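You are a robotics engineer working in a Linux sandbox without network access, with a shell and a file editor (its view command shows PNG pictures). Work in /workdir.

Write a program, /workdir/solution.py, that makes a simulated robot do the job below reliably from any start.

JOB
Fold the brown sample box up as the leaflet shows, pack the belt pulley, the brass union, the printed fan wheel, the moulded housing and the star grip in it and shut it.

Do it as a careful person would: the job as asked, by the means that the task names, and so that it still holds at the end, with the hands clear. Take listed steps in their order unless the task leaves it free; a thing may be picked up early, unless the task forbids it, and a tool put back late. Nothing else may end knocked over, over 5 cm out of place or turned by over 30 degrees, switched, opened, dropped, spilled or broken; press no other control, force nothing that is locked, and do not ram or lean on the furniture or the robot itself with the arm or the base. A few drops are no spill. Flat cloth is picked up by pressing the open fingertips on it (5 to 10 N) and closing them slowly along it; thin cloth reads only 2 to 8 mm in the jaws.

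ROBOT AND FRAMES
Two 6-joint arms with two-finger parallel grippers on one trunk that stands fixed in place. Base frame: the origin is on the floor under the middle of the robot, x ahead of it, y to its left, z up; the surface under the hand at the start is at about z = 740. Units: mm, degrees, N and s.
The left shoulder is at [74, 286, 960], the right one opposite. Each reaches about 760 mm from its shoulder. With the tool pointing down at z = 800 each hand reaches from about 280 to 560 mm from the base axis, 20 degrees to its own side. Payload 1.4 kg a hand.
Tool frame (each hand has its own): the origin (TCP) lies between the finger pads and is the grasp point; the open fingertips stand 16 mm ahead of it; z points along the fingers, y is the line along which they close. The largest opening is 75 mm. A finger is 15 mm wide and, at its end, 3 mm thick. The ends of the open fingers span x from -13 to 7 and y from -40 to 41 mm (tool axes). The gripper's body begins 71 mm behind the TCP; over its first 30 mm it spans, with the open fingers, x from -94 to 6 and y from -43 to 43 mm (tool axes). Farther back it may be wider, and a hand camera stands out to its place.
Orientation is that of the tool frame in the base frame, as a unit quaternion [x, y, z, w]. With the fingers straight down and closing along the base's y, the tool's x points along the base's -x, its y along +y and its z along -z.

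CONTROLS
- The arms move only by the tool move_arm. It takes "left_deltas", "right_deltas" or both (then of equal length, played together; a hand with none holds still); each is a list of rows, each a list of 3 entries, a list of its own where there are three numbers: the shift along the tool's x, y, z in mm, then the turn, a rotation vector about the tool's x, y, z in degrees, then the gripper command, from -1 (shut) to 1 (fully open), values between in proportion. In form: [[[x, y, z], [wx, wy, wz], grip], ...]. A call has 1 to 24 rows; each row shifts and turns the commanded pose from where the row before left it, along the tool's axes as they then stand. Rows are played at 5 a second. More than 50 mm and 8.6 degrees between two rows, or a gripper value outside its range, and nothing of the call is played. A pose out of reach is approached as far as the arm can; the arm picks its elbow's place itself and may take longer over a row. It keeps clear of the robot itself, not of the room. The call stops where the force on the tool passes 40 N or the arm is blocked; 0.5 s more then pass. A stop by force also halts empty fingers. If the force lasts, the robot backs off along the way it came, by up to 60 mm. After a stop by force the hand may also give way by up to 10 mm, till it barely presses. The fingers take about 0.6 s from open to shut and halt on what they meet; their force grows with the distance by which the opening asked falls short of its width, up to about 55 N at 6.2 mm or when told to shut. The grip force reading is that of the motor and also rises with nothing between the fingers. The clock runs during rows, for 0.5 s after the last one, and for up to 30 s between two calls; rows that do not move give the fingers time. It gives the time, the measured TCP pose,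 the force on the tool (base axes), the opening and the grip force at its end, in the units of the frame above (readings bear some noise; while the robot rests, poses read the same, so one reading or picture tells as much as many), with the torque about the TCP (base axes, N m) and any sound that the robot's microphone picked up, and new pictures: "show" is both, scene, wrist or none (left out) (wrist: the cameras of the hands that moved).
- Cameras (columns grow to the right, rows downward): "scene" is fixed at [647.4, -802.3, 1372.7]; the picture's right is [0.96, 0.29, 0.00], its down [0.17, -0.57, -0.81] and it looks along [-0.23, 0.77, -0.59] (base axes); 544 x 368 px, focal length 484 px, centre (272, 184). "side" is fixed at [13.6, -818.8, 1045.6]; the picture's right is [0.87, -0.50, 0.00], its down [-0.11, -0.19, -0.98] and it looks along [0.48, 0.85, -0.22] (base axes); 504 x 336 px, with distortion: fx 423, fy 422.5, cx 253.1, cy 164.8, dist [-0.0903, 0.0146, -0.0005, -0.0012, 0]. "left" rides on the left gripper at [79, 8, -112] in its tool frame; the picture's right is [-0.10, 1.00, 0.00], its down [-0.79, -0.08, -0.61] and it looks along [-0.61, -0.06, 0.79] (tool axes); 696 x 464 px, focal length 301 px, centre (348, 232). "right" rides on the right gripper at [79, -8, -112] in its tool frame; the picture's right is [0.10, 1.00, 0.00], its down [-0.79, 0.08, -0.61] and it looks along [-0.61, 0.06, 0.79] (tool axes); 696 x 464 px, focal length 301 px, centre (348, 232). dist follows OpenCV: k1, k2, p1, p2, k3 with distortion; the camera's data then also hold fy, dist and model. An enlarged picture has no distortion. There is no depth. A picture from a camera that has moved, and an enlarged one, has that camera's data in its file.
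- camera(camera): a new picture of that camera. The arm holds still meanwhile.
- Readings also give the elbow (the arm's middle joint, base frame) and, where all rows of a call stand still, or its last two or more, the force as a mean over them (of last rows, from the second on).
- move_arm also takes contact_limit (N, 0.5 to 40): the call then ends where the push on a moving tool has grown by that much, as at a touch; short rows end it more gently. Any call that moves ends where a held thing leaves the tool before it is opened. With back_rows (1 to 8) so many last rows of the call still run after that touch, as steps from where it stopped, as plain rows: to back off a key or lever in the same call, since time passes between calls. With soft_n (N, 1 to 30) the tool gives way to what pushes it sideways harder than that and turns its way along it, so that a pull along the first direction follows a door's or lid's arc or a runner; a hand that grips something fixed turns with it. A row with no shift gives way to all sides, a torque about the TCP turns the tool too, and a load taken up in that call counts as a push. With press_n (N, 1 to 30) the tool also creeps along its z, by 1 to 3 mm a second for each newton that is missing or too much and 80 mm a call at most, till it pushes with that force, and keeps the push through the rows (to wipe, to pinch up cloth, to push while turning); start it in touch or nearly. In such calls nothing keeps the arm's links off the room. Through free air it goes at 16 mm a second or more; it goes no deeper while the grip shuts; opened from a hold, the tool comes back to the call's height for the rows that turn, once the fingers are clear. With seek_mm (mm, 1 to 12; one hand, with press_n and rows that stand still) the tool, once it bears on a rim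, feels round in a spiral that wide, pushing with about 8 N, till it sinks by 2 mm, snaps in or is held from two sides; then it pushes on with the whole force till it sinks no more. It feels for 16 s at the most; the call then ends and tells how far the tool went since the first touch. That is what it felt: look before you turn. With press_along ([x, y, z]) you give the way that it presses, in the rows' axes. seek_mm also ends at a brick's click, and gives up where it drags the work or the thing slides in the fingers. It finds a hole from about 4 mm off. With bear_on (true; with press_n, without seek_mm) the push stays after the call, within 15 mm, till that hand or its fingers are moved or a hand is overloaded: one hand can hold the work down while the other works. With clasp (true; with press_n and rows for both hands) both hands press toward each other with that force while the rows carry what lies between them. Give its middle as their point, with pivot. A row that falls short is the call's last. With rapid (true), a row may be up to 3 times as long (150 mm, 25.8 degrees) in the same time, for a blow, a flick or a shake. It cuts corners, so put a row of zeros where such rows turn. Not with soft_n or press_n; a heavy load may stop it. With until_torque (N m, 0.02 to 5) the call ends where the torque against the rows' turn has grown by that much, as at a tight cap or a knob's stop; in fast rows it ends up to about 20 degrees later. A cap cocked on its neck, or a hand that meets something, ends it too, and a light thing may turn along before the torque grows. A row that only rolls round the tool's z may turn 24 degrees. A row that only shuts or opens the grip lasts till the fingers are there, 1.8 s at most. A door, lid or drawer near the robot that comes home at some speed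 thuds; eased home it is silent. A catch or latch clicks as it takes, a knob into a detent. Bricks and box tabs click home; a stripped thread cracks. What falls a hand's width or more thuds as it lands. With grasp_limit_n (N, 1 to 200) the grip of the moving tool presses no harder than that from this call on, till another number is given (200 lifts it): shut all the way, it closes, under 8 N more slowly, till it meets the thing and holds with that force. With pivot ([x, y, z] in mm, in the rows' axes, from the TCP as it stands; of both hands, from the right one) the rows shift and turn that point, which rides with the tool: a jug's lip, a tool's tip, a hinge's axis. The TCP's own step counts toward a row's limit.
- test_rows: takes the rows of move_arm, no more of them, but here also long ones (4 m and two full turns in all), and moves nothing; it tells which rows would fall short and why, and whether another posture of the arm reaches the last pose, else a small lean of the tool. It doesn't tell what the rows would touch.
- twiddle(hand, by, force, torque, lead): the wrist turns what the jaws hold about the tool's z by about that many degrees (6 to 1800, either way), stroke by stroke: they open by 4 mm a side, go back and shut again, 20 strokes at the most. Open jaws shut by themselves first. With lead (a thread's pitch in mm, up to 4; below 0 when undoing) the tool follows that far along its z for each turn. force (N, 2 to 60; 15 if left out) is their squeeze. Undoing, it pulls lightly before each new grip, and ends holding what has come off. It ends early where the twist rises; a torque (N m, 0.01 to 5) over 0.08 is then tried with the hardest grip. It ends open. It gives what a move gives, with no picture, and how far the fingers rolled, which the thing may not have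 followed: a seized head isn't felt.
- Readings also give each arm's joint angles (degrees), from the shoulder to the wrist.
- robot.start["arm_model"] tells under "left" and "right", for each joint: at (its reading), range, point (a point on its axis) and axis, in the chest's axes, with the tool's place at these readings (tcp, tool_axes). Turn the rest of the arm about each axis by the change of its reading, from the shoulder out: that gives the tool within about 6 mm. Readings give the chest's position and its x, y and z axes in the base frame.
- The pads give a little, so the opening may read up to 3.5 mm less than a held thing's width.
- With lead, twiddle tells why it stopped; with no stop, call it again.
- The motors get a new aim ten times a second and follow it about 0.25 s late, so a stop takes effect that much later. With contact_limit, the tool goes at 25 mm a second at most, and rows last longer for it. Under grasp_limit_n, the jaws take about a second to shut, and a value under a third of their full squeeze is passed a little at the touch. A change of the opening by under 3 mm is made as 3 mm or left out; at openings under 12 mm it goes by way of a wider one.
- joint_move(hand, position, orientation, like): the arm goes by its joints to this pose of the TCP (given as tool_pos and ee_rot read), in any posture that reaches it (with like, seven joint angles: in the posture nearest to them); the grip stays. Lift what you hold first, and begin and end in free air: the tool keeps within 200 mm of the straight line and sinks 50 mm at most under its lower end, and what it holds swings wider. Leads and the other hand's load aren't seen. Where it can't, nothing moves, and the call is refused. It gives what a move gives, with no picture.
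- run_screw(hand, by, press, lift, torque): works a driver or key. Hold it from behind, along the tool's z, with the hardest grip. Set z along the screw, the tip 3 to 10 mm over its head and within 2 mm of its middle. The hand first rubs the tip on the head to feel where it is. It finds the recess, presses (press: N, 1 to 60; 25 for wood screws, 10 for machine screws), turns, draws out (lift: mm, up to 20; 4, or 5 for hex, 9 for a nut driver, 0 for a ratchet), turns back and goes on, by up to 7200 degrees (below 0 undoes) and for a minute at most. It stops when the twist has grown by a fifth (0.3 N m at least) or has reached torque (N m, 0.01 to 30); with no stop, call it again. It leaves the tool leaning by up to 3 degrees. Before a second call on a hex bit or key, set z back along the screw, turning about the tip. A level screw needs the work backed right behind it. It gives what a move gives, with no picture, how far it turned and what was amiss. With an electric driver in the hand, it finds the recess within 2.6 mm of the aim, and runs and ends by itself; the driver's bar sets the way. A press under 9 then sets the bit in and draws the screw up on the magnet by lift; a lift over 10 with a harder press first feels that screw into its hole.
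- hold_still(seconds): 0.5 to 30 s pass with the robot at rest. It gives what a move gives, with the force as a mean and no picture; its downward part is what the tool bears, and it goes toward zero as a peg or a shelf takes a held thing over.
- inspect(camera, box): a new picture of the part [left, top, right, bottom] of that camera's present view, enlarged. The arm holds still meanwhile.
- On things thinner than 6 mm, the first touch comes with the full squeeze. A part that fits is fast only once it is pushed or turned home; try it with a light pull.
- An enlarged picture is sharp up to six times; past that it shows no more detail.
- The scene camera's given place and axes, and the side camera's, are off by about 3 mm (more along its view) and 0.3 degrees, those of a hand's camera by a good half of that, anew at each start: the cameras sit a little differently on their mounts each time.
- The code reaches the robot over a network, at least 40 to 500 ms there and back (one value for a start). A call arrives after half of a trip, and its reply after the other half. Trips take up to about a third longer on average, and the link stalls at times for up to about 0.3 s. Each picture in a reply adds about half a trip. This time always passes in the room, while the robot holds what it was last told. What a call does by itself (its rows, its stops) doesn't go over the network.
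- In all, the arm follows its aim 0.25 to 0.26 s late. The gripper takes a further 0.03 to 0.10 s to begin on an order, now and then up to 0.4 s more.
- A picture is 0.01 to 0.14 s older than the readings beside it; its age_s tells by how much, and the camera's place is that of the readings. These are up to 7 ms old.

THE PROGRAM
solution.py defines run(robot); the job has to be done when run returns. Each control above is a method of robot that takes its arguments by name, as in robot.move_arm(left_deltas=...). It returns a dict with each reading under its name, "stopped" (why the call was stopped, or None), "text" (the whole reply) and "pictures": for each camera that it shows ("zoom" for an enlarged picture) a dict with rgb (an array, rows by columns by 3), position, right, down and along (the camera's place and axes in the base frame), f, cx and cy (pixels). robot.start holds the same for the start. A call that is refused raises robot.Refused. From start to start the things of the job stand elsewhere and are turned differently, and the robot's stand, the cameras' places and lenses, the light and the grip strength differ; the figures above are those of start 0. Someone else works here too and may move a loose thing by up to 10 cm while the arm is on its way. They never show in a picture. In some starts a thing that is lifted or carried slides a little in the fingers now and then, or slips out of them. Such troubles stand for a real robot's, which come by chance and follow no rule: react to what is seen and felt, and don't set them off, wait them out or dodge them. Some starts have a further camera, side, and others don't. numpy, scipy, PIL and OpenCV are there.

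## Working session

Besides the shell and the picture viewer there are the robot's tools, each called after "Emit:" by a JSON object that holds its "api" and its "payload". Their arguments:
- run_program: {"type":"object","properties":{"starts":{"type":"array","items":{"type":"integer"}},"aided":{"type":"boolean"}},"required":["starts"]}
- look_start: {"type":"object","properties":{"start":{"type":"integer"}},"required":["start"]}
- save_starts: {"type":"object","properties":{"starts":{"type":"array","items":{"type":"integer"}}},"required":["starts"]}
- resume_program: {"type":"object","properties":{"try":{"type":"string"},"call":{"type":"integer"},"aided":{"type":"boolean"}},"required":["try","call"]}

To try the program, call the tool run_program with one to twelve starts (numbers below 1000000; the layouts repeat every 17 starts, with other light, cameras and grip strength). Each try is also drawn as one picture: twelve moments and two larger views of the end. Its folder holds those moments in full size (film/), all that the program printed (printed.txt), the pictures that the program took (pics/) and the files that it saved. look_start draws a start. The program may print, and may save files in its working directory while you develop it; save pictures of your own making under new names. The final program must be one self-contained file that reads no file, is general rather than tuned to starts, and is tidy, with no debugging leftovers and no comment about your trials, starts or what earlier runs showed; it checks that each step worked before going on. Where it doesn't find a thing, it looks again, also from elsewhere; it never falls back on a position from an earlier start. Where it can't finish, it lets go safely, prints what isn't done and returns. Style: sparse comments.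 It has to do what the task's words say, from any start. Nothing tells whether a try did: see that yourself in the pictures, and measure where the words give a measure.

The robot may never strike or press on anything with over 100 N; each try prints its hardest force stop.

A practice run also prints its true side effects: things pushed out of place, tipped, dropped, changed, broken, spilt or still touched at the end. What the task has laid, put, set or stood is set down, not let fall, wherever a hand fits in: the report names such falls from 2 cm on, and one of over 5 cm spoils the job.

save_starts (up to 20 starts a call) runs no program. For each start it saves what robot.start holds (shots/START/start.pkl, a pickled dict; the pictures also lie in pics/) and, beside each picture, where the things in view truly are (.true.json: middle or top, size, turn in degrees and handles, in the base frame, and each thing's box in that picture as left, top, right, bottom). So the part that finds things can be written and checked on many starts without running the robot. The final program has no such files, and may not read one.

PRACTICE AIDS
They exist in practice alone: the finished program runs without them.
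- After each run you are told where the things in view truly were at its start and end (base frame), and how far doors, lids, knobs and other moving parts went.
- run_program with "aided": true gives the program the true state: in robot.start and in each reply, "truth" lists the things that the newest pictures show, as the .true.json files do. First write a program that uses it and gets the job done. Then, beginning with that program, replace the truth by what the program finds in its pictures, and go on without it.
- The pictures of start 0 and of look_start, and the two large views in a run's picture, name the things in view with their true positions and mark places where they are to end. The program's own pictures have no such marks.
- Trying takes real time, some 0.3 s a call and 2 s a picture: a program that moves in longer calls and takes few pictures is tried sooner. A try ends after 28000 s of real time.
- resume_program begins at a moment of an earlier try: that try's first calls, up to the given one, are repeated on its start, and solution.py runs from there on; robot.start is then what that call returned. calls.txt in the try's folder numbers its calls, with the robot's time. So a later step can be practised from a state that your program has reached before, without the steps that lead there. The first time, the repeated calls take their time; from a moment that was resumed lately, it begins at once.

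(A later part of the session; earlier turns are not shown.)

Emit:
{"api": "run_program", "payload": {"starts": [3417,3402,6001,6002,6003,6004], "aided": true}}

```text
start 3417: the program ran to its end; ended at 567 s after 203 calls; force stops 0; side effects: none; picture: runs/093_start3417/film.png
truly, at the start (base frame, mm): brown sample box middle [437.0, -69.0, 741.0], turned -60.0 degrees; belt pulley middle [407.0, 176.0, 748.0], turned -90.0 degrees; brown sample box inside top [439.0, -69.0, 743.0], turned -60.0 degrees; brass union middle [494.0, 211.0, 749.0], turned 12.0 degrees; printed fan wheel middle [370.0, -285.0, 749.0], turned -102.0 degrees; moulded housing middle [478.0, -262.0, 748.0], turned 70.0 degrees; star grip middle [419.0, -346.0, 749.0], turned -110.0 degrees; brown sample box left side middle [380.0, 30.0, 741.0], turned to 0.0 degrees (shut 90.0, open 0.0); brown sample box left front ear middle [299.0, -17.0, 741.0], turned to -0.0 degrees (shut 90.0, open 0.0); brown sample box left back ear middle [460.0, 75.0, 741.0], turned to 0.0 degrees (shut 90.0, open 0.0); brown sample box inner wall middle [313.0, -140.0, 741.0], turned to 0.0 degrees (shut 90.0, open 0.0); brown sample box right front ear middle [412.0, -215.0, 741.0], turned to -0.0 degrees (shut 90.0, open 0.0); brown sample box wall top middle [335.0, -128.0, 741.0], turned to -0.0 degrees (shut 90.0, open 0.0); brown sample box front wall middle [357.0, -115.0, 741.0], turned to -0.0 degrees (shut 90.0, open 0.0); brown sample box left lid wing middle [543.0, 111.0, 741.0], turned to 0.0 degrees (shut 90.0, open 0.0); brown sample box back wall middle [517.0, -24.0, 741.0], turned to -0.0 degrees (shut 90.0, open 0.0)
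truly, at the end (base frame, mm): brown sample box middle [335.0, -1.0, 741.0], turned -91.0 degrees; belt pulley middle [413.0, 228.0, 748.0], turned -99.0 degrees; brown sample box inside top [337.0, -1.0, 743.0], turned -91.0 degrees; brass union middle [494.0, 211.0, 749.0], turned 12.0 degrees; printed fan wheel middle [370.0, -285.0, 749.0], turned -102.0 degrees; moulded housing middle [478.0, -262.0, 748.0], turned 70.0 degrees; star grip middle [419.0, -346.0, 749.0], turned -110.0 degrees; brown sample box right lid wing middle [486.0, -93.0, 819.0], turned to 79.6 degrees (shut 90.0, open 0.0); brown sample box left lid wing middle [488.0, 86.0, 819.0], turned to 83.8 degrees (shut 90.0, open 0.0); brown sample box right back ear middle [400.0, -68.0, 764.0], turned to 89.6 degrees (shut 90.0, open 0.0); brown sample box left back ear middle [402.0, 65.0, 764.0], turned to 90.0 degrees (shut 90.0, open 0.0); brown sample box lid middle [494.0, -3.0, 803.0], turned to -0.4 degrees (shut 90.0, open 0.0); brown sample box lid flap middle [544.0, -3.0, 857.0], turned to 64.7 degrees (shut 90.0, open 0.0); brown sample box right side middle [334.0, -92.0, 764.0], turned to 89.6 degrees (shut 90.0, open 0.0); brown sample box left side middle [337.0, 91.0, 764.0], turned to 89.5 degrees (shut 90.0, open 0.0); brown sample box back wall middle [423.0, -2.0, 754.0], turned to 34.7 degrees (shut 90.0, open 0.0)
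truly, parts that move: brown sample box left side turns from 90 (shut) to 0 (open) degrees: 0 at the start, -0.1 to 132.7 on the way, 89.5 at the end; brown sample box left front ear turns from 90 (shut) to 0 (open) degrees: -0 at the start, -0.3 to 123.1 on the way, 89.6 at the end; brown sample box left back ear turns from 90 (shut) to 0 (open) degrees: 0 at the start, -0.5 to 172 on the way, 90 at the end; brown sample box inner wall turns from 90 (shut) to 0 (open) degrees: 0 at the start, 0 to 106.9 on the way, 92.5 at the end; brown sample box right front ear turns from 90 (shut) to 0 (open) degrees: -0 at the start, -3.7 to 112.6 on the way, 89.6 at the end; brown sample box wall top turns from 90 (shut) to 0 (open) degrees: -0 at the start, -0 to 96.5 on the way, 86.6 at the end; brown sample box front wall turns from 90 (shut) to 0 (open) degrees: -0 at the start, -0.1 to 90.7 on the way, 89.3 at the end; brown sample box left lid wing turns from 90 (shut) to 0 (open) degrees: 0 at the start, 0 to 172 on the way, 83.8 at the end

start 3402: the program ran to its end; ended at 569 s after 215 calls; force stops 0; side effects: none; picture: runs/093_start3402/film.png
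truly, at the start (base frame, mm): brown sample box middle [339.0, -88.0, 741.0], turned -63.0 degrees; belt pulley middle [302.0, 163.0, 748.0], turned -105.0 degrees; brown sample box inside top [341.0, -87.0, 743.0], turned -63.0 degrees; brass union middle [423.0, 174.0, 749.0], turned 13.0 degrees; printed fan wheel middle [252.0, -282.0, 749.0], turned -109.0 degrees; moulded housing middle [346.0, -291.0, 748.0], turned 84.0 degrees; star grip middle [339.0, -355.0, 749.0], turned -93.0 degrees; brown sample box left side middle [288.0, 14.0, 741.0], turned to 0.0 degrees (shut 90.0, open 0.0); brown sample box left front ear middle [204.0, -28.0, 741.0], turned to -0.0 degrees (shut 90.0, open 0.0); brown sample box left back ear middle [370.0, 55.0, 741.0], turned to 0.0 degrees (shut 90.0, open 0.0); brown sample box right front ear middle [306.0, -232.0, 741.0], turned to -0.0 degrees (shut 90.0, open 0.0); brown sample box front wall middle [257.0, -129.0, 741.0], turned to -0.0 degrees (shut 90.0, open 0.0); brown sample box right side middle [390.0, -190.0, 741.0], turned to 0.0 degrees (shut 90.0, open 0.0); brown sample box back wall middle [421.0, -47.0, 741.0], turned to -0.0 degrees (shut 90.0, open 0.0); brown sample box wall top middle [234.0, -140.0, 741.0], turned to -0.0 degrees (shut 90.0, open 0.0); brown sample box inner wall middle [211.0, -152.0, 741.0], turned to 0.0 degrees (shut 90.0, open 0.0)
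truly, at the end (base frame, mm): brown sample box middle [345.0, 5.0, 741.0], turned -89.0 degrees; belt pulley middle [306.0, 230.0, 748.0], turned -104.0 degrees; brown sample box inside top [347.0, 5.0, 743.0], turned -89.0 degrees; brass union middle [491.0, 227.0, 749.0], turned 18.0 degrees; printed fan wheel middle [252.0, -282.0, 749.0], turned -109.0 degrees; moulded housing middle [346.0, -291.0, 748.0], turned 84.0 degrees; star grip middle [339.0, -355.0, 749.0], turned -93.0 degrees; brown sample box left lid wing middle [496.0, 97.0, 819.0], turned to 83.7 degrees (shut 90.0, open 0.0); brown sample box right lid wing middle [500.0, -81.0, 818.0], turned to 80.0 degrees (shut 90.0, open 0.0); brown sample box left back ear middle [410.0, 73.0, 764.0], turned to 89.0 degrees (shut 90.0, open 0.0); brown sample box right back ear middle [413.0, -59.0, 764.0], turned to 88.6 degrees (shut 90.0, open 0.0); brown sample box lid middle [505.0, 9.0, 803.0], turned to -0.3 degrees (shut 90.0, open 0.0); brown sample box lid flap middle [555.0, 10.0, 857.0], turned to 63.8 degrees (shut 90.0, open 0.0); brown sample box left side middle [343.0, 97.0, 764.0], turned to 90.3 degrees (shut 90.0, open 0.0); brown sample box right side middle [348.0, -86.0, 764.0], turned to 90.7 degrees (shut 90.0, open 0.0); brown sample box back wall middle [433.0, 7.0, 754.0], turned to 34.6 degrees (shut 90.0, open 0.0)
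truly, parts that move: brown sample box left side turns from 90 (shut) to 0 (open) degrees: 0 at the start, -0.1 to 136.4 on the way, 90.3 at the end; brown sample box left front ear turns from 90 (shut) to 0 (open) degrees: -0 at the start, -3.8 to 117.5 on the way, 89.6 at the end; brown sample box left back ear turns from 90 (shut) to 0 (open) degrees: 0 at the start, -3.8 to 172 on the way, 89 at the end; brown sample box right front ear turns from 90 (shut) to 0 (open) degrees: -0 at the start, -3.3 to 112.7 on the way, 89.6 at the end; brown sample box front wall turns from 90 (shut) to 0 (open) degrees: -0 at the start, -0.1 to 90.7 on the way, 89.4 at the end; brown sample box right side turns from 90 (shut) to 0 (open) degrees: 0 at the start, -0.1 to 136.1 on the way, 90.7 at the end; brown sample box back wall turns from 90 (shut) to 0 (open) degrees: -0 at the start, -0.7 to 38.3 on the way, 34.6 at the end; brown sample box wall top turns from 90 (shut) to 0 (open) degrees: -0 at the start, -0 to 96.9 on the way, 84.6 at the end

start 6001: the program ran to its end; ended at 598 s after 205 calls; force stops 0; side effects: none; picture: runs/093_start6001/film.png
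truly, at the start (base frame, mm): brown sample box middle [437.0, -69.0, 741.0], turned -60.0 degrees; belt pulley middle [407.0, 176.0, 748.0], turned -90.0 degrees; brown sample box inside top [439.0, -69.0, 743.0], turned -60.0 degrees; brass union middle [494.0, 211.0, 749.0], turned 12.0 degrees; printed fan wheel middle [370.0, -285.0, 749.0], turned -102.0 degrees; moulded housing middle [478.0, -262.0, 748.0], turned 70.0 degrees; star grip middle [419.0, -346.0, 749.0], turned -110.0 degrees; brown sample box left front ear middle [299.0, -17.0, 741.0], turned to -0.0 degrees (shut 90.0, open 0.0); brown sample box left side middle [380.0, 30.0, 741.0], turned to 0.0 degrees (shut 90.0, open 0.0); brown sample box inner wall middle [313.0, -140.0, 741.0], turned to 0.0 degrees (shut 90.0, open 0.0); brown sample box right front ear middle [412.0, -215.0, 741.0], turned to -0.0 degrees (shut 90.0, open 0.0); brown sample box wall top middle [335.0, -128.0, 741.0], turned to -0.0 degrees (shut 90.0, open 0.0); brown sample box front wall middle [357.0, -115.0, 741.0], turned to -0.0 degrees (shut 90.0, open 0.0); brown sample box left back ear middle [460.0, 75.0, 741.0], turned to 0.0 degrees (shut 90.0, open 0.0); brown sample box right side middle [494.0, -169.0, 741.0], turned to 0.0 degrees (shut 90.0, open 0.0); brown sample box back wall middle [517.0, -24.0, 741.0], turned to -0.0 degrees (shut 90.0, open 0.0)
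truly, at the end (base frame, mm): brown sample box middle [345.0, -8.0, 741.0], turned -90.0 degrees; belt pulley middle [409.0, 227.0, 748.0], turned -89.0 degrees; brown sample box inside top [346.0, -8.0, 743.0], turned -90.0 degrees; brass union middle [494.0, 211.0, 749.0], turned 12.0 degrees; printed fan wheel middle [370.0, -285.0, 749.0], turned -102.0 degrees; moulded housing middle [478.0, -262.0, 748.0], turned 70.0 degrees; star grip middle [419.0, -346.0, 749.0], turned -110.0 degrees; brown sample box left lid wing middle [497.0, 81.0, 819.0], turned to 83.8 degrees (shut 90.0, open 0.0); brown sample box right lid wing middle [496.0, -98.0, 819.0], turned to 80.4 degrees (shut 90.0, open 0.0); brown sample box left back ear middle [410.0, 59.0, 764.0], turned to 90.1 degrees (shut 90.0, open 0.0); brown sample box right back ear middle [410.0, -73.0, 763.0], turned to 90.2 degrees (shut 90.0, open 0.0); brown sample box lid middle [504.0, -8.0, 803.0], turned to -0.4 degrees (shut 90.0, open 0.0); brown sample box lid flap middle [553.0, -8.0, 858.0], turned to 65.0 degrees (shut 90.0, open 0.0); brown sample box left side middle [345.0, 84.0, 764.0], turned to 89.6 degrees (shut 90.0, open 0.0); brown sample box right side middle [344.0, -99.0, 764.0], turned to 91.0 degrees (shut 90.0, open 0.0); brown sample box back wall middle [432.0, -8.0, 754.0], turned to 34.8 degrees (shut 90.0, open 0.0)
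truly, parts that move: brown sample box left front ear turns from 90 (shut) to 0 (open) degrees: -0 at the start, -0.3 to 123 on the way, 89.6 at the end; brown sample box left side turns from 90 (shut) to 0 (open) degrees: 0 at the start, -0.1 to 133.3 on the way, 89.6 at the end; brown sample box inner wall turns from 90 (shut) to 0 (open) degrees: 0 at the start, 0 to 110.2 on the way, 92.6 at the end; brown sample box right front ear turns from 90 (shut) to 0 (open) degrees: -0 at the start, -3.6 to 112.1 on the way, 89.6 at the end; brown sample box wall top turns from 90 (shut) to 0 (open) degrees: -0 at the start, -0 to 97.1 on the way, 86.4 at the end; brown sample box front wall turns from 90 (shut) to 0 (open) degrees: -0 at the start, -0.1 to 90.7 on the way, 89.4 at the end; brown sample box left back ear turns from 90 (shut) to 0 (open) degrees: 0 at the start, -0.5 to 171.8 on the way, 90.1 at the end; brown sample box right side turns from 90 (shut) to 0 (open) degrees: 0 at the start, -0.1 to 136.4 on the way, 91 at the end

start 6002: the program ran to its end; ended at 611 s after 208 calls; force stops 0; side effects: none; picture: runs/093_start6002/film.png
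truly, at the start (base frame, mm): brown sample box middle [375.0, 113.0, 741.0], turned -85.0 degrees; belt pulley middle [332.0, 293.0, 748.0], turned -83.0 degrees; brown sample box inside top [377.0, 114.0, 743.0], turned -85.0 degrees; brass union middle [472.0, 333.0, 749.0], turned -13.0 degrees; printed fan wheel middle [320.0, -176.0, 749.0], turned -102.0 degrees; moulded housing middle [460.0, -194.0, 748.0], turned 52.0 degrees; star grip middle [368.0, -252.0, 749.0], turned -69.0 degrees; brown sample box left side middle [364.0, 227.0, 741.0], turned to 0.0 degrees (shut 90.0, open 0.0); brown sample box right front ear middle [292.0, -9.0, 741.0], turned to -0.0 degrees (shut 90.0, open 0.0); brown sample box left front ear middle [271.0, 218.0, 741.0], turned to -0.0 degrees (shut 90.0, open 0.0); brown sample box front wall middle [284.0, 105.0, 741.0], turned to -0.0 degrees (shut 90.0, open 0.0); brown sample box wall top middle [258.0, 102.0, 741.0], turned to -0.0 degrees (shut 90.0, open 0.0); brown sample box left back ear middle [455.0, 235.0, 741.0], turned to 0.0 degrees (shut 90.0, open 0.0); brown sample box right side middle [386.0, 0.0, 741.0], turned to 0.0 degrees (shut 90.0, open 0.0); brown sample box inner wall middle [233.0, 100.0, 741.0], turned to 0.0 degrees (shut 90.0, open 0.0); brown sample box back wall middle [467.0, 122.0, 741.0], turned to -0.0 degrees (shut 90.0, open 0.0)
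truly, at the end (base frame, mm): brown sample box middle [333.0, 4.0, 741.0], turned -89.0 degrees; belt pulley middle [332.0, 293.0, 748.0], turned -83.0 degrees; brown sample box inside top [335.0, 4.0, 743.0], turned -89.0 degrees; brass union middle [472.0, 333.0, 749.0], turned -13.0 degrees; printed fan wheel middle [293.0, -227.0, 749.0], turned -103.0 degrees; moulded housing middle [462.0, -225.0, 748.0], turned 51.0 degrees; star grip middle [368.0, -252.0, 749.0], turned -69.0 degrees; brown sample box right lid wing middle [484.0, -85.0, 821.0], turned to 79.9 degrees (shut 90.0, open 0.0); brown sample box left lid wing middle [482.0, 94.0, 821.0], turned to 83.8 degrees (shut 90.0, open 0.0); brown sample box left back ear middle [398.0, 71.0, 764.0], turned to 90.3 degrees (shut 90.0, open 0.0); brown sample box right back ear middle [399.0, -61.0, 764.0], turned to 90.5 degrees (shut 90.0, open 0.0); brown sample box lid middle [490.0, 5.0, 806.0], turned to -0.3 degrees (shut 90.0, open 0.0); brown sample box lid flap middle [538.0, 6.0, 861.0], turned to 65.4 degrees (shut 90.0, open 0.0); brown sample box left side middle [332.0, 96.0, 764.0], turned to 89.8 degrees (shut 90.0, open 0.0); brown sample box back wall middle [420.0, 5.0, 755.0], turned to 36.3 degrees (shut 90.0, open 0.0); brown sample box right side middle [334.0, -87.0, 764.0], turned to 90.7 degrees (shut 90.0, open 0.0)
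truly, parts that move: brown sample box left side turns from 90 (shut) to 0 (open) degrees: 0 at the start, -0.1 to 135.6 on the way, 89.8 at the end; brown sample box right front ear turns from 90 (shut) to 0 (open) degrees: -0 at the start, -1.4 to 112.6 on the way, 89.6 at the end; brown sample box left front ear turns from 90 (shut) to 0 (open) degrees: -0 at the start, -2.4 to 114.2 on the way, 89.6 at the end; brown sample box front wall turns from 90 (shut) to 0 (open) degrees: -0 at the start, -0.1 to 90.7 on the way, 89.4 at the end; brown sample box wall top turns from 90 (shut) to 0 (open) degrees: -0 at the start, -0 to 97.1 on the way, 86 at the end; brown sample box left back ear turns from 90 (shut) to 0 (open) degrees: 0 at the start, -2.4 to 172 on the way, 90.3 at the end; brown sample box right side turns from 90 (shut) to 0 (open) degrees: 0 at the start, -0.1 to 134.9 on the way, 90.7 at the end; brown sample box inner wall turns from 90 (shut) to 0 (open) degrees: 0 at the start, 0 to 109.7 on the way, 93 at the end

start 6003: the program ran to its end; ended at 761 s after 353 calls; force stops 0; side effects: none; picture: runs/093_start6003/film.png
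truly, at the start (base frame, mm): brown sample box middle [339.0, -88.0, 741.0], turned -63.0 degrees; belt pulley middle [302.0, 163.0, 748.0], turned -105.0 degrees; brown sample box inside top [341.0, -87.0, 743.0], turned -63.0 degrees; brass union middle [423.0, 174.0, 749.0], turned 13.0 degrees; printed fan wheel middle [252.0, -282.0, 749.0], turned -109.0 degrees; moulded housing middle [346.0, -291.0, 748.0], turned 84.0 degrees; star grip middle [339.0, -355.0, 749.0], turned -93.0 degrees; brown sample box left side middle [288.0, 14.0, 741.0], turned to 0.0 degrees (shut 90.0, open 0.0); brown sample box left front ear middle [204.0, -28.0, 741.0], turned to -0.0 degrees (shut 90.0, open 0.0); brown sample box left back ear middle [370.0, 55.0, 741.0], turned to 0.0 degrees (shut 90.0, open 0.0); brown sample box front wall middle [257.0, -129.0, 741.0], turned to -0.0 degrees (shut 90.0, open 0.0); brown sample box right front ear middle [306.0, -232.0, 741.0], turned to -0.0 degrees (shut 90.0, open 0.0); brown sample box wall top middle [234.0, -140.0, 741.0], turned to -0.0 degrees (shut 90.0, open 0.0); brown sample box back wall middle [421.0, -47.0, 741.0], turned to -0.0 degrees (shut 90.0, open 0.0); brown sample box right side middle [390.0, -190.0, 741.0], turned to 0.0 degrees (shut 90.0, open 0.0); brown sample box inner wall middle [211.0, -152.0, 741.0], turned to 0.0 degrees (shut 90.0, open 0.0)
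truly, at the end (base frame, mm): brown sample box middle [346.0, -5.0, 741.0], turned -90.0 degrees; belt pulley middle [301.0, 230.0, 748.0], turned -97.0 degrees; brown sample box inside top [348.0, -5.0, 743.0], turned -90.0 degrees; brass union middle [420.0, 228.0, 749.0], turned 15.0 degrees; printed fan wheel middle [252.0, -282.0, 749.0], turned -109.0 degrees; moulded housing middle [346.0, -291.0, 748.0], turned 84.0 degrees; star grip middle [339.0, -355.0, 749.0], turned -93.0 degrees; brown sample box left lid wing middle [502.0, 82.0, 816.0], turned to 83.7 degrees (shut 90.0, open 0.0); brown sample box right lid wing middle [501.0, -96.0, 816.0], turned to 80.2 degrees (shut 90.0, open 0.0); brown sample box left back ear middle [414.0, 60.0, 764.0], turned to 87.8 degrees (shut 90.0, open 0.0); brown sample box right back ear middle [413.0, -72.0, 764.0], turned to 87.7 degrees (shut 90.0, open 0.0); brown sample box lid middle [508.0, -6.0, 800.0], turned to 0.1 degrees (shut 90.0, open 0.0); brown sample box left side middle [347.0, 86.0, 764.0], turned to 90.4 degrees (shut 90.0, open 0.0); brown sample box right side middle [346.0, -97.0, 764.0], turned to 90.8 degrees (shut 90.0, open 0.0); brown sample box back wall middle [435.0, -6.0, 754.0], turned to 32.4 degrees (shut 90.0, open 0.0); brown sample box lid flap middle [559.0, -7.0, 852.0], turned to 63.9 degrees (shut 90.0, open 0.0)
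truly, parts that move: brown sample box left side turns from 90 (shut) to 0 (open) degrees: 0 at the start, -0.1 to 135.9 on the way, 90.4 at the end; brown sample box left front ear turns from 90 (shut) to 0 (open) degrees: -0 at the start, -2.9 to 118.4 on the way, 89.6 at the end; brown sample box left back ear turns from 90 (shut) to 0 (open) degrees: 0 at the start, -2.9 to 171.5 on the way, 87.8 at the end; brown sample box front wall turns from 90 (shut) to 0 (open) degrees: -0 at the start, -0.1 to 90.7 on the way, 89.4 at the end; brown sample box right front ear turns from 90 (shut) to 0 (open) degrees: -0 at the start, -2 to 113.3 on the way, 89.6 at the end; brown sample box wall top turns from 90 (shut) to 0 (open) degrees: -0 at the start, -0 to 97.4 on the way, 84 at the end; brown sample box back wall turns from 90 (shut) to 0 (open) degrees: -0 at the start, -0.7 to 38.2 on the way, 32.4 at the end; brown sample box right side turns from 90 (shut) to 0 (open) degrees: 0 at the start, -0.1 to 135.4 on the way, 90.8 at the end

start 6004: the program ran to its end; ended at 581 s after 214 calls; force stops 0; side effects: none; picture: runs/093_start6004/film.png
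truly, at the start (base frame, mm): brown sample box middle [409.0, 54.0, 741.0], turned -108.0 degrees; belt pulley middle [294.0, 273.0, 748.0], turned -103.0 degrees; brown sample box inside top [411.0, 53.0, 743.0], turned -108.0 degrees; brass union middle [395.0, 281.0, 749.0], turned 0.0 degrees; printed fan wheel middle [253.0, -199.0, 749.0], turned -80.0 degrees; moulded housing middle [362.0, -197.0, 748.0], turned 54.0 degrees; star grip middle [304.0, -349.0, 749.0], turned -100.0 degrees; brown sample box left front ear middle [354.0, 191.0, 741.0], turned to -0.0 degrees (shut 90.0, open 0.0); brown sample box left side middle [444.0, 162.0, 741.0], turned to 0.0 degrees (shut 90.0, open 0.0); brown sample box right side middle [375.0, -55.0, 741.0], turned to 0.0 degrees (shut 90.0, open 0.0); brown sample box right front ear middle [285.0, -27.0, 741.0], turned to -0.0 degrees (shut 90.0, open 0.0); brown sample box front wall middle [322.0, 81.0, 741.0], turned to -0.0 degrees (shut 90.0, open 0.0); brown sample box wall top middle [297.0, 89.0, 741.0], turned to -0.0 degrees (shut 90.0, open 0.0); brown sample box inner wall middle [273.0, 97.0, 741.0], turned to 0.0 degrees (shut 90.0, open 0.0); brown sample box left back ear middle [531.0, 135.0, 741.0], turned to 0.0 degrees (shut 90.0, open 0.0); brown sample box right back ear middle [462.0, -83.0, 741.0], turned to 0.0 degrees (shut 90.0, open 0.0)
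truly, at the end (base frame, mm): brown sample box middle [349.0, 1.0, 741.0], turned -89.0 degrees; belt pulley middle [294.0, 273.0, 748.0], turned -103.0 degrees; brown sample box inside top [351.0, 1.0, 743.0], turned -89.0 degrees; brass union middle [395.0, 281.0, 749.0], turned 0.0 degrees; printed fan wheel middle [291.0, -268.0, 749.0], turned -84.0 degrees; moulded housing middle [360.0, -230.0, 748.0], turned 55.0 degrees; star grip middle [304.0, -349.0, 749.0], turned -100.0 degrees; brown sample box left lid wing middle [497.0, 92.0, 821.0], turned to 83.8 degrees (shut 90.0, open 0.0); brown sample box right lid wing middle [500.0, -87.0, 821.0], turned to 80.6 degrees (shut 90.0, open 0.0); brown sample box left back ear middle [414.0, 67.0, 763.0], turned to 88.7 degrees (shut 90.0, open 0.0); brown sample box right back ear middle [416.0, -64.0, 763.0], turned to 89.3 degrees (shut 90.0, open 0.0); brown sample box lid middle [506.0, 3.0, 806.0], turned to -0.2 degrees (shut 90.0, open 0.0); brown sample box lid flap middle [555.0, 4.0, 861.0], turned to 64.9 degrees (shut 90.0, open 0.0); brown sample box right side middle [351.0, -90.0, 764.0], turned to 91.0 degrees (shut 90.0, open 0.0); brown sample box back wall middle [436.0, 2.0, 755.0], turned to 36.2 degrees (shut 90.0, open 0.0); brown sample box left side middle [348.0, 92.0, 764.0], turned to 91.3 degrees (shut 90.0, open 0.0)
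truly, parts that move: brown sample box left front ear turns from 90 (shut) to 0 (open) degrees: -0 at the start, -3.4 to 116.6 on the way, 89.6 at the end; brown sample box left side turns from 90 (shut) to 0 (open) degrees: 0 at the start, 0 to 136.3 on the way, 91.3 at the end; brown sample box right side turns from 90 (shut) to 0 (open) degrees: 0 at the start, -0.1 to 135.5 on the way, 91 at the end; brown sample box right front ear turns from 90 (shut) to 0 (open) degrees: -0 at the start, -2.3 to 113.1 on the way, 89.6 at the end; brown sample box front wall turns from 90 (shut) to 0 (open) degrees: -0 at the start, -0.1 to 90.7 on the way, 89.4 at the end; brown sample box wall top turns from 90 (shut) to 0 (open) degrees: -0 at the start, -0.1 to 96.9 on the way, 84.2 at the end; brown sample box inner wall turns from 90 (shut) to 0 (open) degrees: 0 at the start, 0 to 108.2 on the way, 94.9 at the end; brown sample box left back ear turns from 90 (shut) to 0 (open) degrees: 0 at the start, -3.4 to 170.2 on the way, 88.7 at the end
```

```bash
cd /workdir; sed -n '/# wings/,$p' runs/093_start6003/log.txt | grep -v "CLASH" | cut -c1-100 | head -90; echo; sed -n '/# wings/,$p' runs/093_start3417/log.txt | grep -v "CLASH" | cut -c1-100
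```

```text
# wings 170 500
174 pinched | 154 103 80 | F -2 -0 -0 w 2 | dB 4 -2 1 0 | 35.4 36.0 36.9 1.7 64.6
176 rocked | 187 91 19 | F 13 -5 -2 w 2 | dB 18 -4 1 32 | 79.4 79.5 33.4 -1.8 64.4
178 open | 184 108 9 | F 2 -1 -2 w 50 | dB 19 -6 1 33 | 39.9 80.4
181 track 4 0 2 | 184 91 21 | F -0 -6 -0 w 22 | dB 19 -6 1 33 | 75.4 80.9
183 track 3 -6 4 | 185 90 19 | F 2 -8 -2 w 22 | dB 19 -6 1 33 | 79.6 80.4
185 track 3 -14 13 | 185 89 10 | F 3 -8 -2 w 22 | dB 19 -6 1 33 | 75.3 80.4
187 track 3 -20 18 | 185 86 2 | F 3 -10 -3 w 22 | dB 19 -6 1 33 | 76.7 80.4
187 lead 10 -32 0 | 186 76 4 | F 3 -10 -3 w 22 | dB 19 -6 1 33 | 76.7 80.4
189 flat | 187 74 6 | F -0 -5 -14 w 22 | dB 19 -6 1 33 | 74.4 80.5
191 open | 189 -111 12 | F 2 1 0 w 50 | dB 14 -17 1 31 | 57.2 55.1
194 track -4 1 -3 | 192 -92 26 | F 1 7 1 w 22 | dB 15 -6 2 32 | 78.7 69.6
196 track -2 8 4 | 190 -91 20 | F 1 8 -1 w 22 | dB 14 -5 1 32 | 78.5 73.2
198 track 1 15 12 | 187 -91 10 | F 4 9 -1 w 22 | dB 13 -3 -0 32 | 76.9 77.6
200 track 3 23 15 | 185 -89 5 | F 2 9 -4 w 22 | dB 12 -2 -0 32 | 76.3 79.4
200 lead -1 37 0 | 186 -78 7 | F 2 9 -4 w 22 | dB 12 -2 -0 32 | 76.3 79.4
202 open | 191 -105 16 | F 10 3 -1 w 50 | dB 8 -12 -3 30 | 47.6 45.4
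205 track -1 -43 -15 | 189 -48 37 | F -1 -0 -0 w 22 | dB 8 -12 -3 30 | 47.0 45.4
207 track 4 -23 -6 | 184 -61 29 | F -2 -1 1 w 22 | dB 8 -12 -3 30 | 46.8 45.4
209 track 4 -13 2 | 184 -63 20 | F -6 -1 1 w 22 | dB 8 -12 -3 30 | 46.6 45.4
211 track 4 0 13 | 184 -67 7 | F 5 1 -0 w 22 | dB 8 -13 -3 30 | 46.0 45.4
211 lead 10 -62 0 | 184 -56 10 | F 5 1 -0 w 22 | dB 8 -13 -3 30 | 46.0 45.4
213 open | 191 -104 15 | F 0 1 -1 w 50 | dB 8 -13 -3 30 | 45.3 45.4
216 track -2 -45 -16 | 190 -46 39 | F -3 -1 -1 w 22 | dB 8 -13 -3 30 | 45.3 45.4
218 track 5 -24 -8 | 183 -60 31 | F -4 -1 0 w 22 | dB 8 -13 -3 30 | 45.3 45.4
220 track 6 -13 3 | 182 -62 20 | F 3 1 -1 w 22 | dB 8 -13 -3 30 | 45.3 45.4
222 track 4 -0 12 | 184 -66 8 | F 1 0 -0 w 22 | dB 8 -13 -3 30 | 45.3 45.4
222 lead 10 -65 0 | 184 -56 12 | F 1 0 -0 w 22 | dB 8 -13 -3 30 | 45.3 45.4
225 flat | 185 -52 8 | F -2 1 -13 w 22 | dB 8 -13 -3 31 | 45.2 45.4
228 rocked back | 148 85 95 | F -2 1 -2 w 2 | dB 4 -13 1 2 | 77.1 45.4 32.9 7.1 64.1
230 rest | dB 3 -17 -0 0 | 44.0 45.4 34.9 0.4 64.1
  look 231 left [76 31] [ 0. -0.  0.]
  look 231 right [76 31] [ 0. -0.  0.]
FAILED 231 the box is not as expected ['overlook', 'arrive', 'check']
  look 238 left [215  19] [ 4.5 13.8  0. ]
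239 recovered 344 -9 2 88 85 94 34 2 70 90 86 88 42 91 86 87 42 | dB 5 -3 -1 0 |
244 pinched | 159 101 79 | F -2 -0 1 w 2 | dB 10 -4 -2 1 | 42.5 42.1 33.7 1.5 64.1
246 rocked | 190 88 27 | F 13 -6 -3 w 2 | dB 23 -5 -1 32 | 79.1 79.9 32.8 -1.7 64.1
248 open | 189 107 12 | F 1 0 -1 w 50 | dB 23 -7 -1 33 | 44.1 81.1
251 track -0 6 -1 | 188 86 23 | F -2 -4 0 w 22 | dB 23 -7 -1 33 | 79.7 81.2
253 track -0 -2 0 | 188 85 23 | F 3 -6 -2 w 22 | dB 23 -7 -1 33 | 80.6 81.2
255 track -0 -9 3 | 188 84 20 | F 1 -6 -3 w 22 | dB 23 -7 -1 33 | 80.7 81.1
257 track 4 -16 17 | 184 82 3 | F 3 -8 -2 w 22 | dB 23 -7 -1 33 | 73.3 81.1
257 lead 2 -17 0 | 185 72 5 | F 3 -8 -2 w 22 | dB 23 -7 -1 33 | 73.3 81.1
259 flat | 186 71 6 | F 2 -6 -14 w 22 | dB 23 -8 -1 33 | 73.3 81.2
261 open | 187 -113 9 | F 4 2 1 w 50 | dB 20 -15 -1 30 | 60.6 54.2
264 track -3 4 -4 | 191 -95 26 | F 2 8 0 w 23 | dB 24 -7 0 33 | 79.2 69.2
266 track -3 11 4 | 191 -95 19 | F 2 9 -1 w 23 | dB 23 -7 0 32 | 78.9 73.0
268 track 1 19 12 | 187 -94 11 | F 1 11 -2 w 23 | dB 22 -6 -1 32 | 77.3 78.7
270 track 3 27 16 | 185 -93 3 | F 3 11 -4 w 23 | dB 21 -6 -1 32 | 76.8 79.8
270 lead -2 50 0 | 186 -83 5 | F 3 11 -4 w 23 | dB 21 -6 -1 32 | 76.8 79.8
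272 open | 191 -111 15 | F -6 -0 1 w 50 | dB 16 -18 -4 30 | 47.2 37.0
275 track 0 -41 -12 | 188 -51 35 | F -1 0 -0 w 22 | dB 16 -18 -4 30 | 47.2 37.0
277 track 6 -20 -5 | 182 -64 28 | F 0 0 -0 w 22 | dB 16 -18 -4 30 | 47.1 37.0
279 track 5 -10 5 | 183 -65 18 | F 3 2 -1 w 22 | dB 16 -18 -4 30 | 47.1 37.0
281 track 4 2 14 | 184 -68 6 | F 4 1 -1 w 22 | dB 17 -18 -4 31 | 46.8 37.0
281 lead 12 -55 0 | 184 -58 9 | F 4 1 -1 w 22 | dB 17 -18 -4 31 | 46.8 37.0
283 open | 188 -106 13 | F 3 1 -1 w 50 | dB 17 -18 -4 31 | 46.8 37.0
286 track 1 -40 -12 | 187 -51 35 | F 1 0 1 w 22 | dB 17 -18 -4 31 | 46.8 37.0
288 track 6 -20 -3 | 182 -63 27 | F -1 -1 1 w 22 | dB 17 -18 -4 31 | 46.8 37.0
290 track 5 -11 6 | 183 -64 17 | F 4 1 -1 w 22 | dB 17 -18 -4 31 | 46.8 37.0
292 track 2 2 14 | 186 -68 6 | F -9 -3 0 w 22 | dB 17 -18 -4 32 | 46.9 37.0
292 lead 11 -56 0 | 186 -57 9 | F -9 -3 0 w 22 | dB 17 -18 -4 32 | 46.9 37.0
295 flat | 184 -54 9 | F 0 2 -13 w 21 | dB 17 -18 -4 31 | 46.6 37.0
298 rocked back | 154 86 89 | F -3 2 -1 w 2 | dB 14 -13 0 0 | 77.7 37.1 33.7 1.9 64.0
300 rest | dB 13 -15 0 0 | 45.6 37.1 34.4 0.3 64.0
  look 301 left [75 29] [ 0. -0. -0.]
  look 301 right [78 28] [ 0.  0. -0.]
FAILED 301 the box is not as expected ['overlook', 'arrive', 'check']
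  look 308 left [211   5] [-8.4 11.4  0.2]
309 recovered 354 -20 2 87 85 94 26 0 69 90 85 88 82 91 86 88 44 | dB 3 -3 0 0 |
319 pinched | 161 103 78 | F -1 -1 -0 w 2 | dB 9 -2 -1 1 | 43.4 36.3 32.3 3.2 63.9
321 rocked | 192 91 27 | F -4 0 -1 w 2 | dB 21 -3 -1 31 | 79.6 79.5 32.3 -1.8 63.9
323 open | 187 108 11 | F 3 -1 -1 w 50 | dB 22 -3 0 32 | 45.6 79.9
326 track 1 2 -1 | 187 90 24 | F -1 -6 1 w 23 | dB 22 -4 -1 32 | 80.8 80.8
328 track 1 -5 2 | 187 89 21 | F -3 -5 -1 w 23 | dB 22 -3 -1 32 | 84.4 80.0
330 track 1 -6 3 | 187 81 20 | F 12 -10 -3 w 22 | dB 22 -3 -1 32 | 112.1 79.9
332 track 1 -5 7 | 187 71 13 | F 3 -6 -4 w 22 | dB 22 -3 -1 32 | 152.4 79.9
332 lead 3 -11 0 | 187 60 16 | F 3 -6 -4 w 22 | dB 22 -3 -1 32 | 152.4 79.9
334 flat | 188 58 11 | F -0 -3 -14 w 22 | dB 22 -3 -1 32 | 172.0 79.8
336 open | 188 -107 9 | F 11 3 -1 w 50 | dB 22 -3 -1 32 | 172.0 47.0
339 track 0 -1 2 | 188 -90 21 | F -1 5 1 w 23 | dB 22 -3 -1 32 | 172.0 86.7
341 track 0 2 2 | 188 -85 21 | F 2 6 -1 w 23 | dB 22 -3 -1 32 | 172.0 101.1
343 track 0 4 3 | 188 -80 20 | F 7 8 -3 w 23 | dB 22 -3 -1 32 | 172.0 119.3
345 track -0 6 5 | 188 -72 14 | F -0 6 -4 w 23 | dB 22 -3 -1 32 | 172.0 146.9
345 lead 1 9 0 | 188 -62 18 | F -0 6 -4 w 23 | dB 22 -3 -1 32 | 172.0 146.9
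347 flat | 189 -58 11 | F 2 3 -14 w 22 | dB 22 -3 -1 32 | 172.0 172.0
350 rocked back | 155 92 86 | F -2 1 -1 w 2 | dB 8 -2 0 1 | 80.1 80.2 32.3 2.9 63.9
352 rest | dB 8 -2 0 0 | 83.7 80.2 32.4 0.1 63.9
353 seen 80 77 | dB 4 -2 0 0 | 83.7 80.2

# wings 165 509
169 pinched | 156 106 89 | F -2 -1 1 w 2 | dB 1 -2 -0 0 | 36.1 35.3 37.4 2.7 65.0
171 rocked | 192 91 24 | F 2 -2 0 w 2 | dB 11 -2 -0 34 | 78.7 78.5 34.2 -0.6 64.8
173 open | 187 110 11 | F 2 -2 -0 w 50 | dB 12 -4 -0 34 | 38.7 79.6
176 track 1 4 -4 | 187 87 27 | F 2 -6 1 w 23 | dB 12 -5 -0 34 | 85.2 80.7
178 track 1 -0 -0 | 187 84 24 | F 2 -5 -1 w 23 | dB 12 -4 -0 34 | 93.3 79.7
180 track 1 -2 -0 | 187 78 23 | F -9 -1 -3 w 23 | dB 12 -4 -0 34 | 109.0 79.7
182 track 1 -2 2 | 187 68 17 | F 2 -4 -5 w 23 | dB 12 -4 -0 34 | 135.9 79.6
182 lead 3 -1 0 | 187 58 21 | F 2 -4 -5 w 23 | dB 12 -4 -0 34 | 135.9 79.6
184 flat | 188 51 9 | F -0 -1 -12 w 22 | dB 12 -4 -0 34 | 172.0 79.5
186 open | 185 -109 10 | F 6 3 -1 w 50 | dB 12 -4 -0 34 | 172.0 45.6
189 track 2 -3 1 | 186 -88 22 | F -4 4 3 w 23 | dB 12 -4 -0 34 | 172.0 89.7
191 track 2 0 2 | 186 -84 21 | F 3 6 -1 w 23 | dB 12 -4 -0 34 | 172.0 100.9
193 track 2 4 2 | 186 -79 21 | F 1 5 -2 w 23 | dB 12 -4 -0 34 | 172.0 115.4
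195 track 2 4 6 | 186 -70 14 | F 3 5 -5 w 22 | dB 12 -4 -0 34 | 172.0 146.4
195 lead 7 4 0 | 186 -59 17 | F 3 5 -5 w 22 | dB 12 -4 -0 34 | 172.0 146.4
197 flat | 187 -55 10 | F 1 4 -14 w 22 | dB 12 -4 -0 34 | 172.0 172.0
200 rocked back | 147 91 97 | F -3 1 1 w 2 | dB -3 -2 -1 2 | 80.0 79.6 33.9 7.8 64.7
202 rest | dB -3 -2 -1 0 | 83.8 79.6 34.7 -0.4 64.7
203 seen 80 76 | dB 1 -4 -0 0 | 83.8 79.6
```

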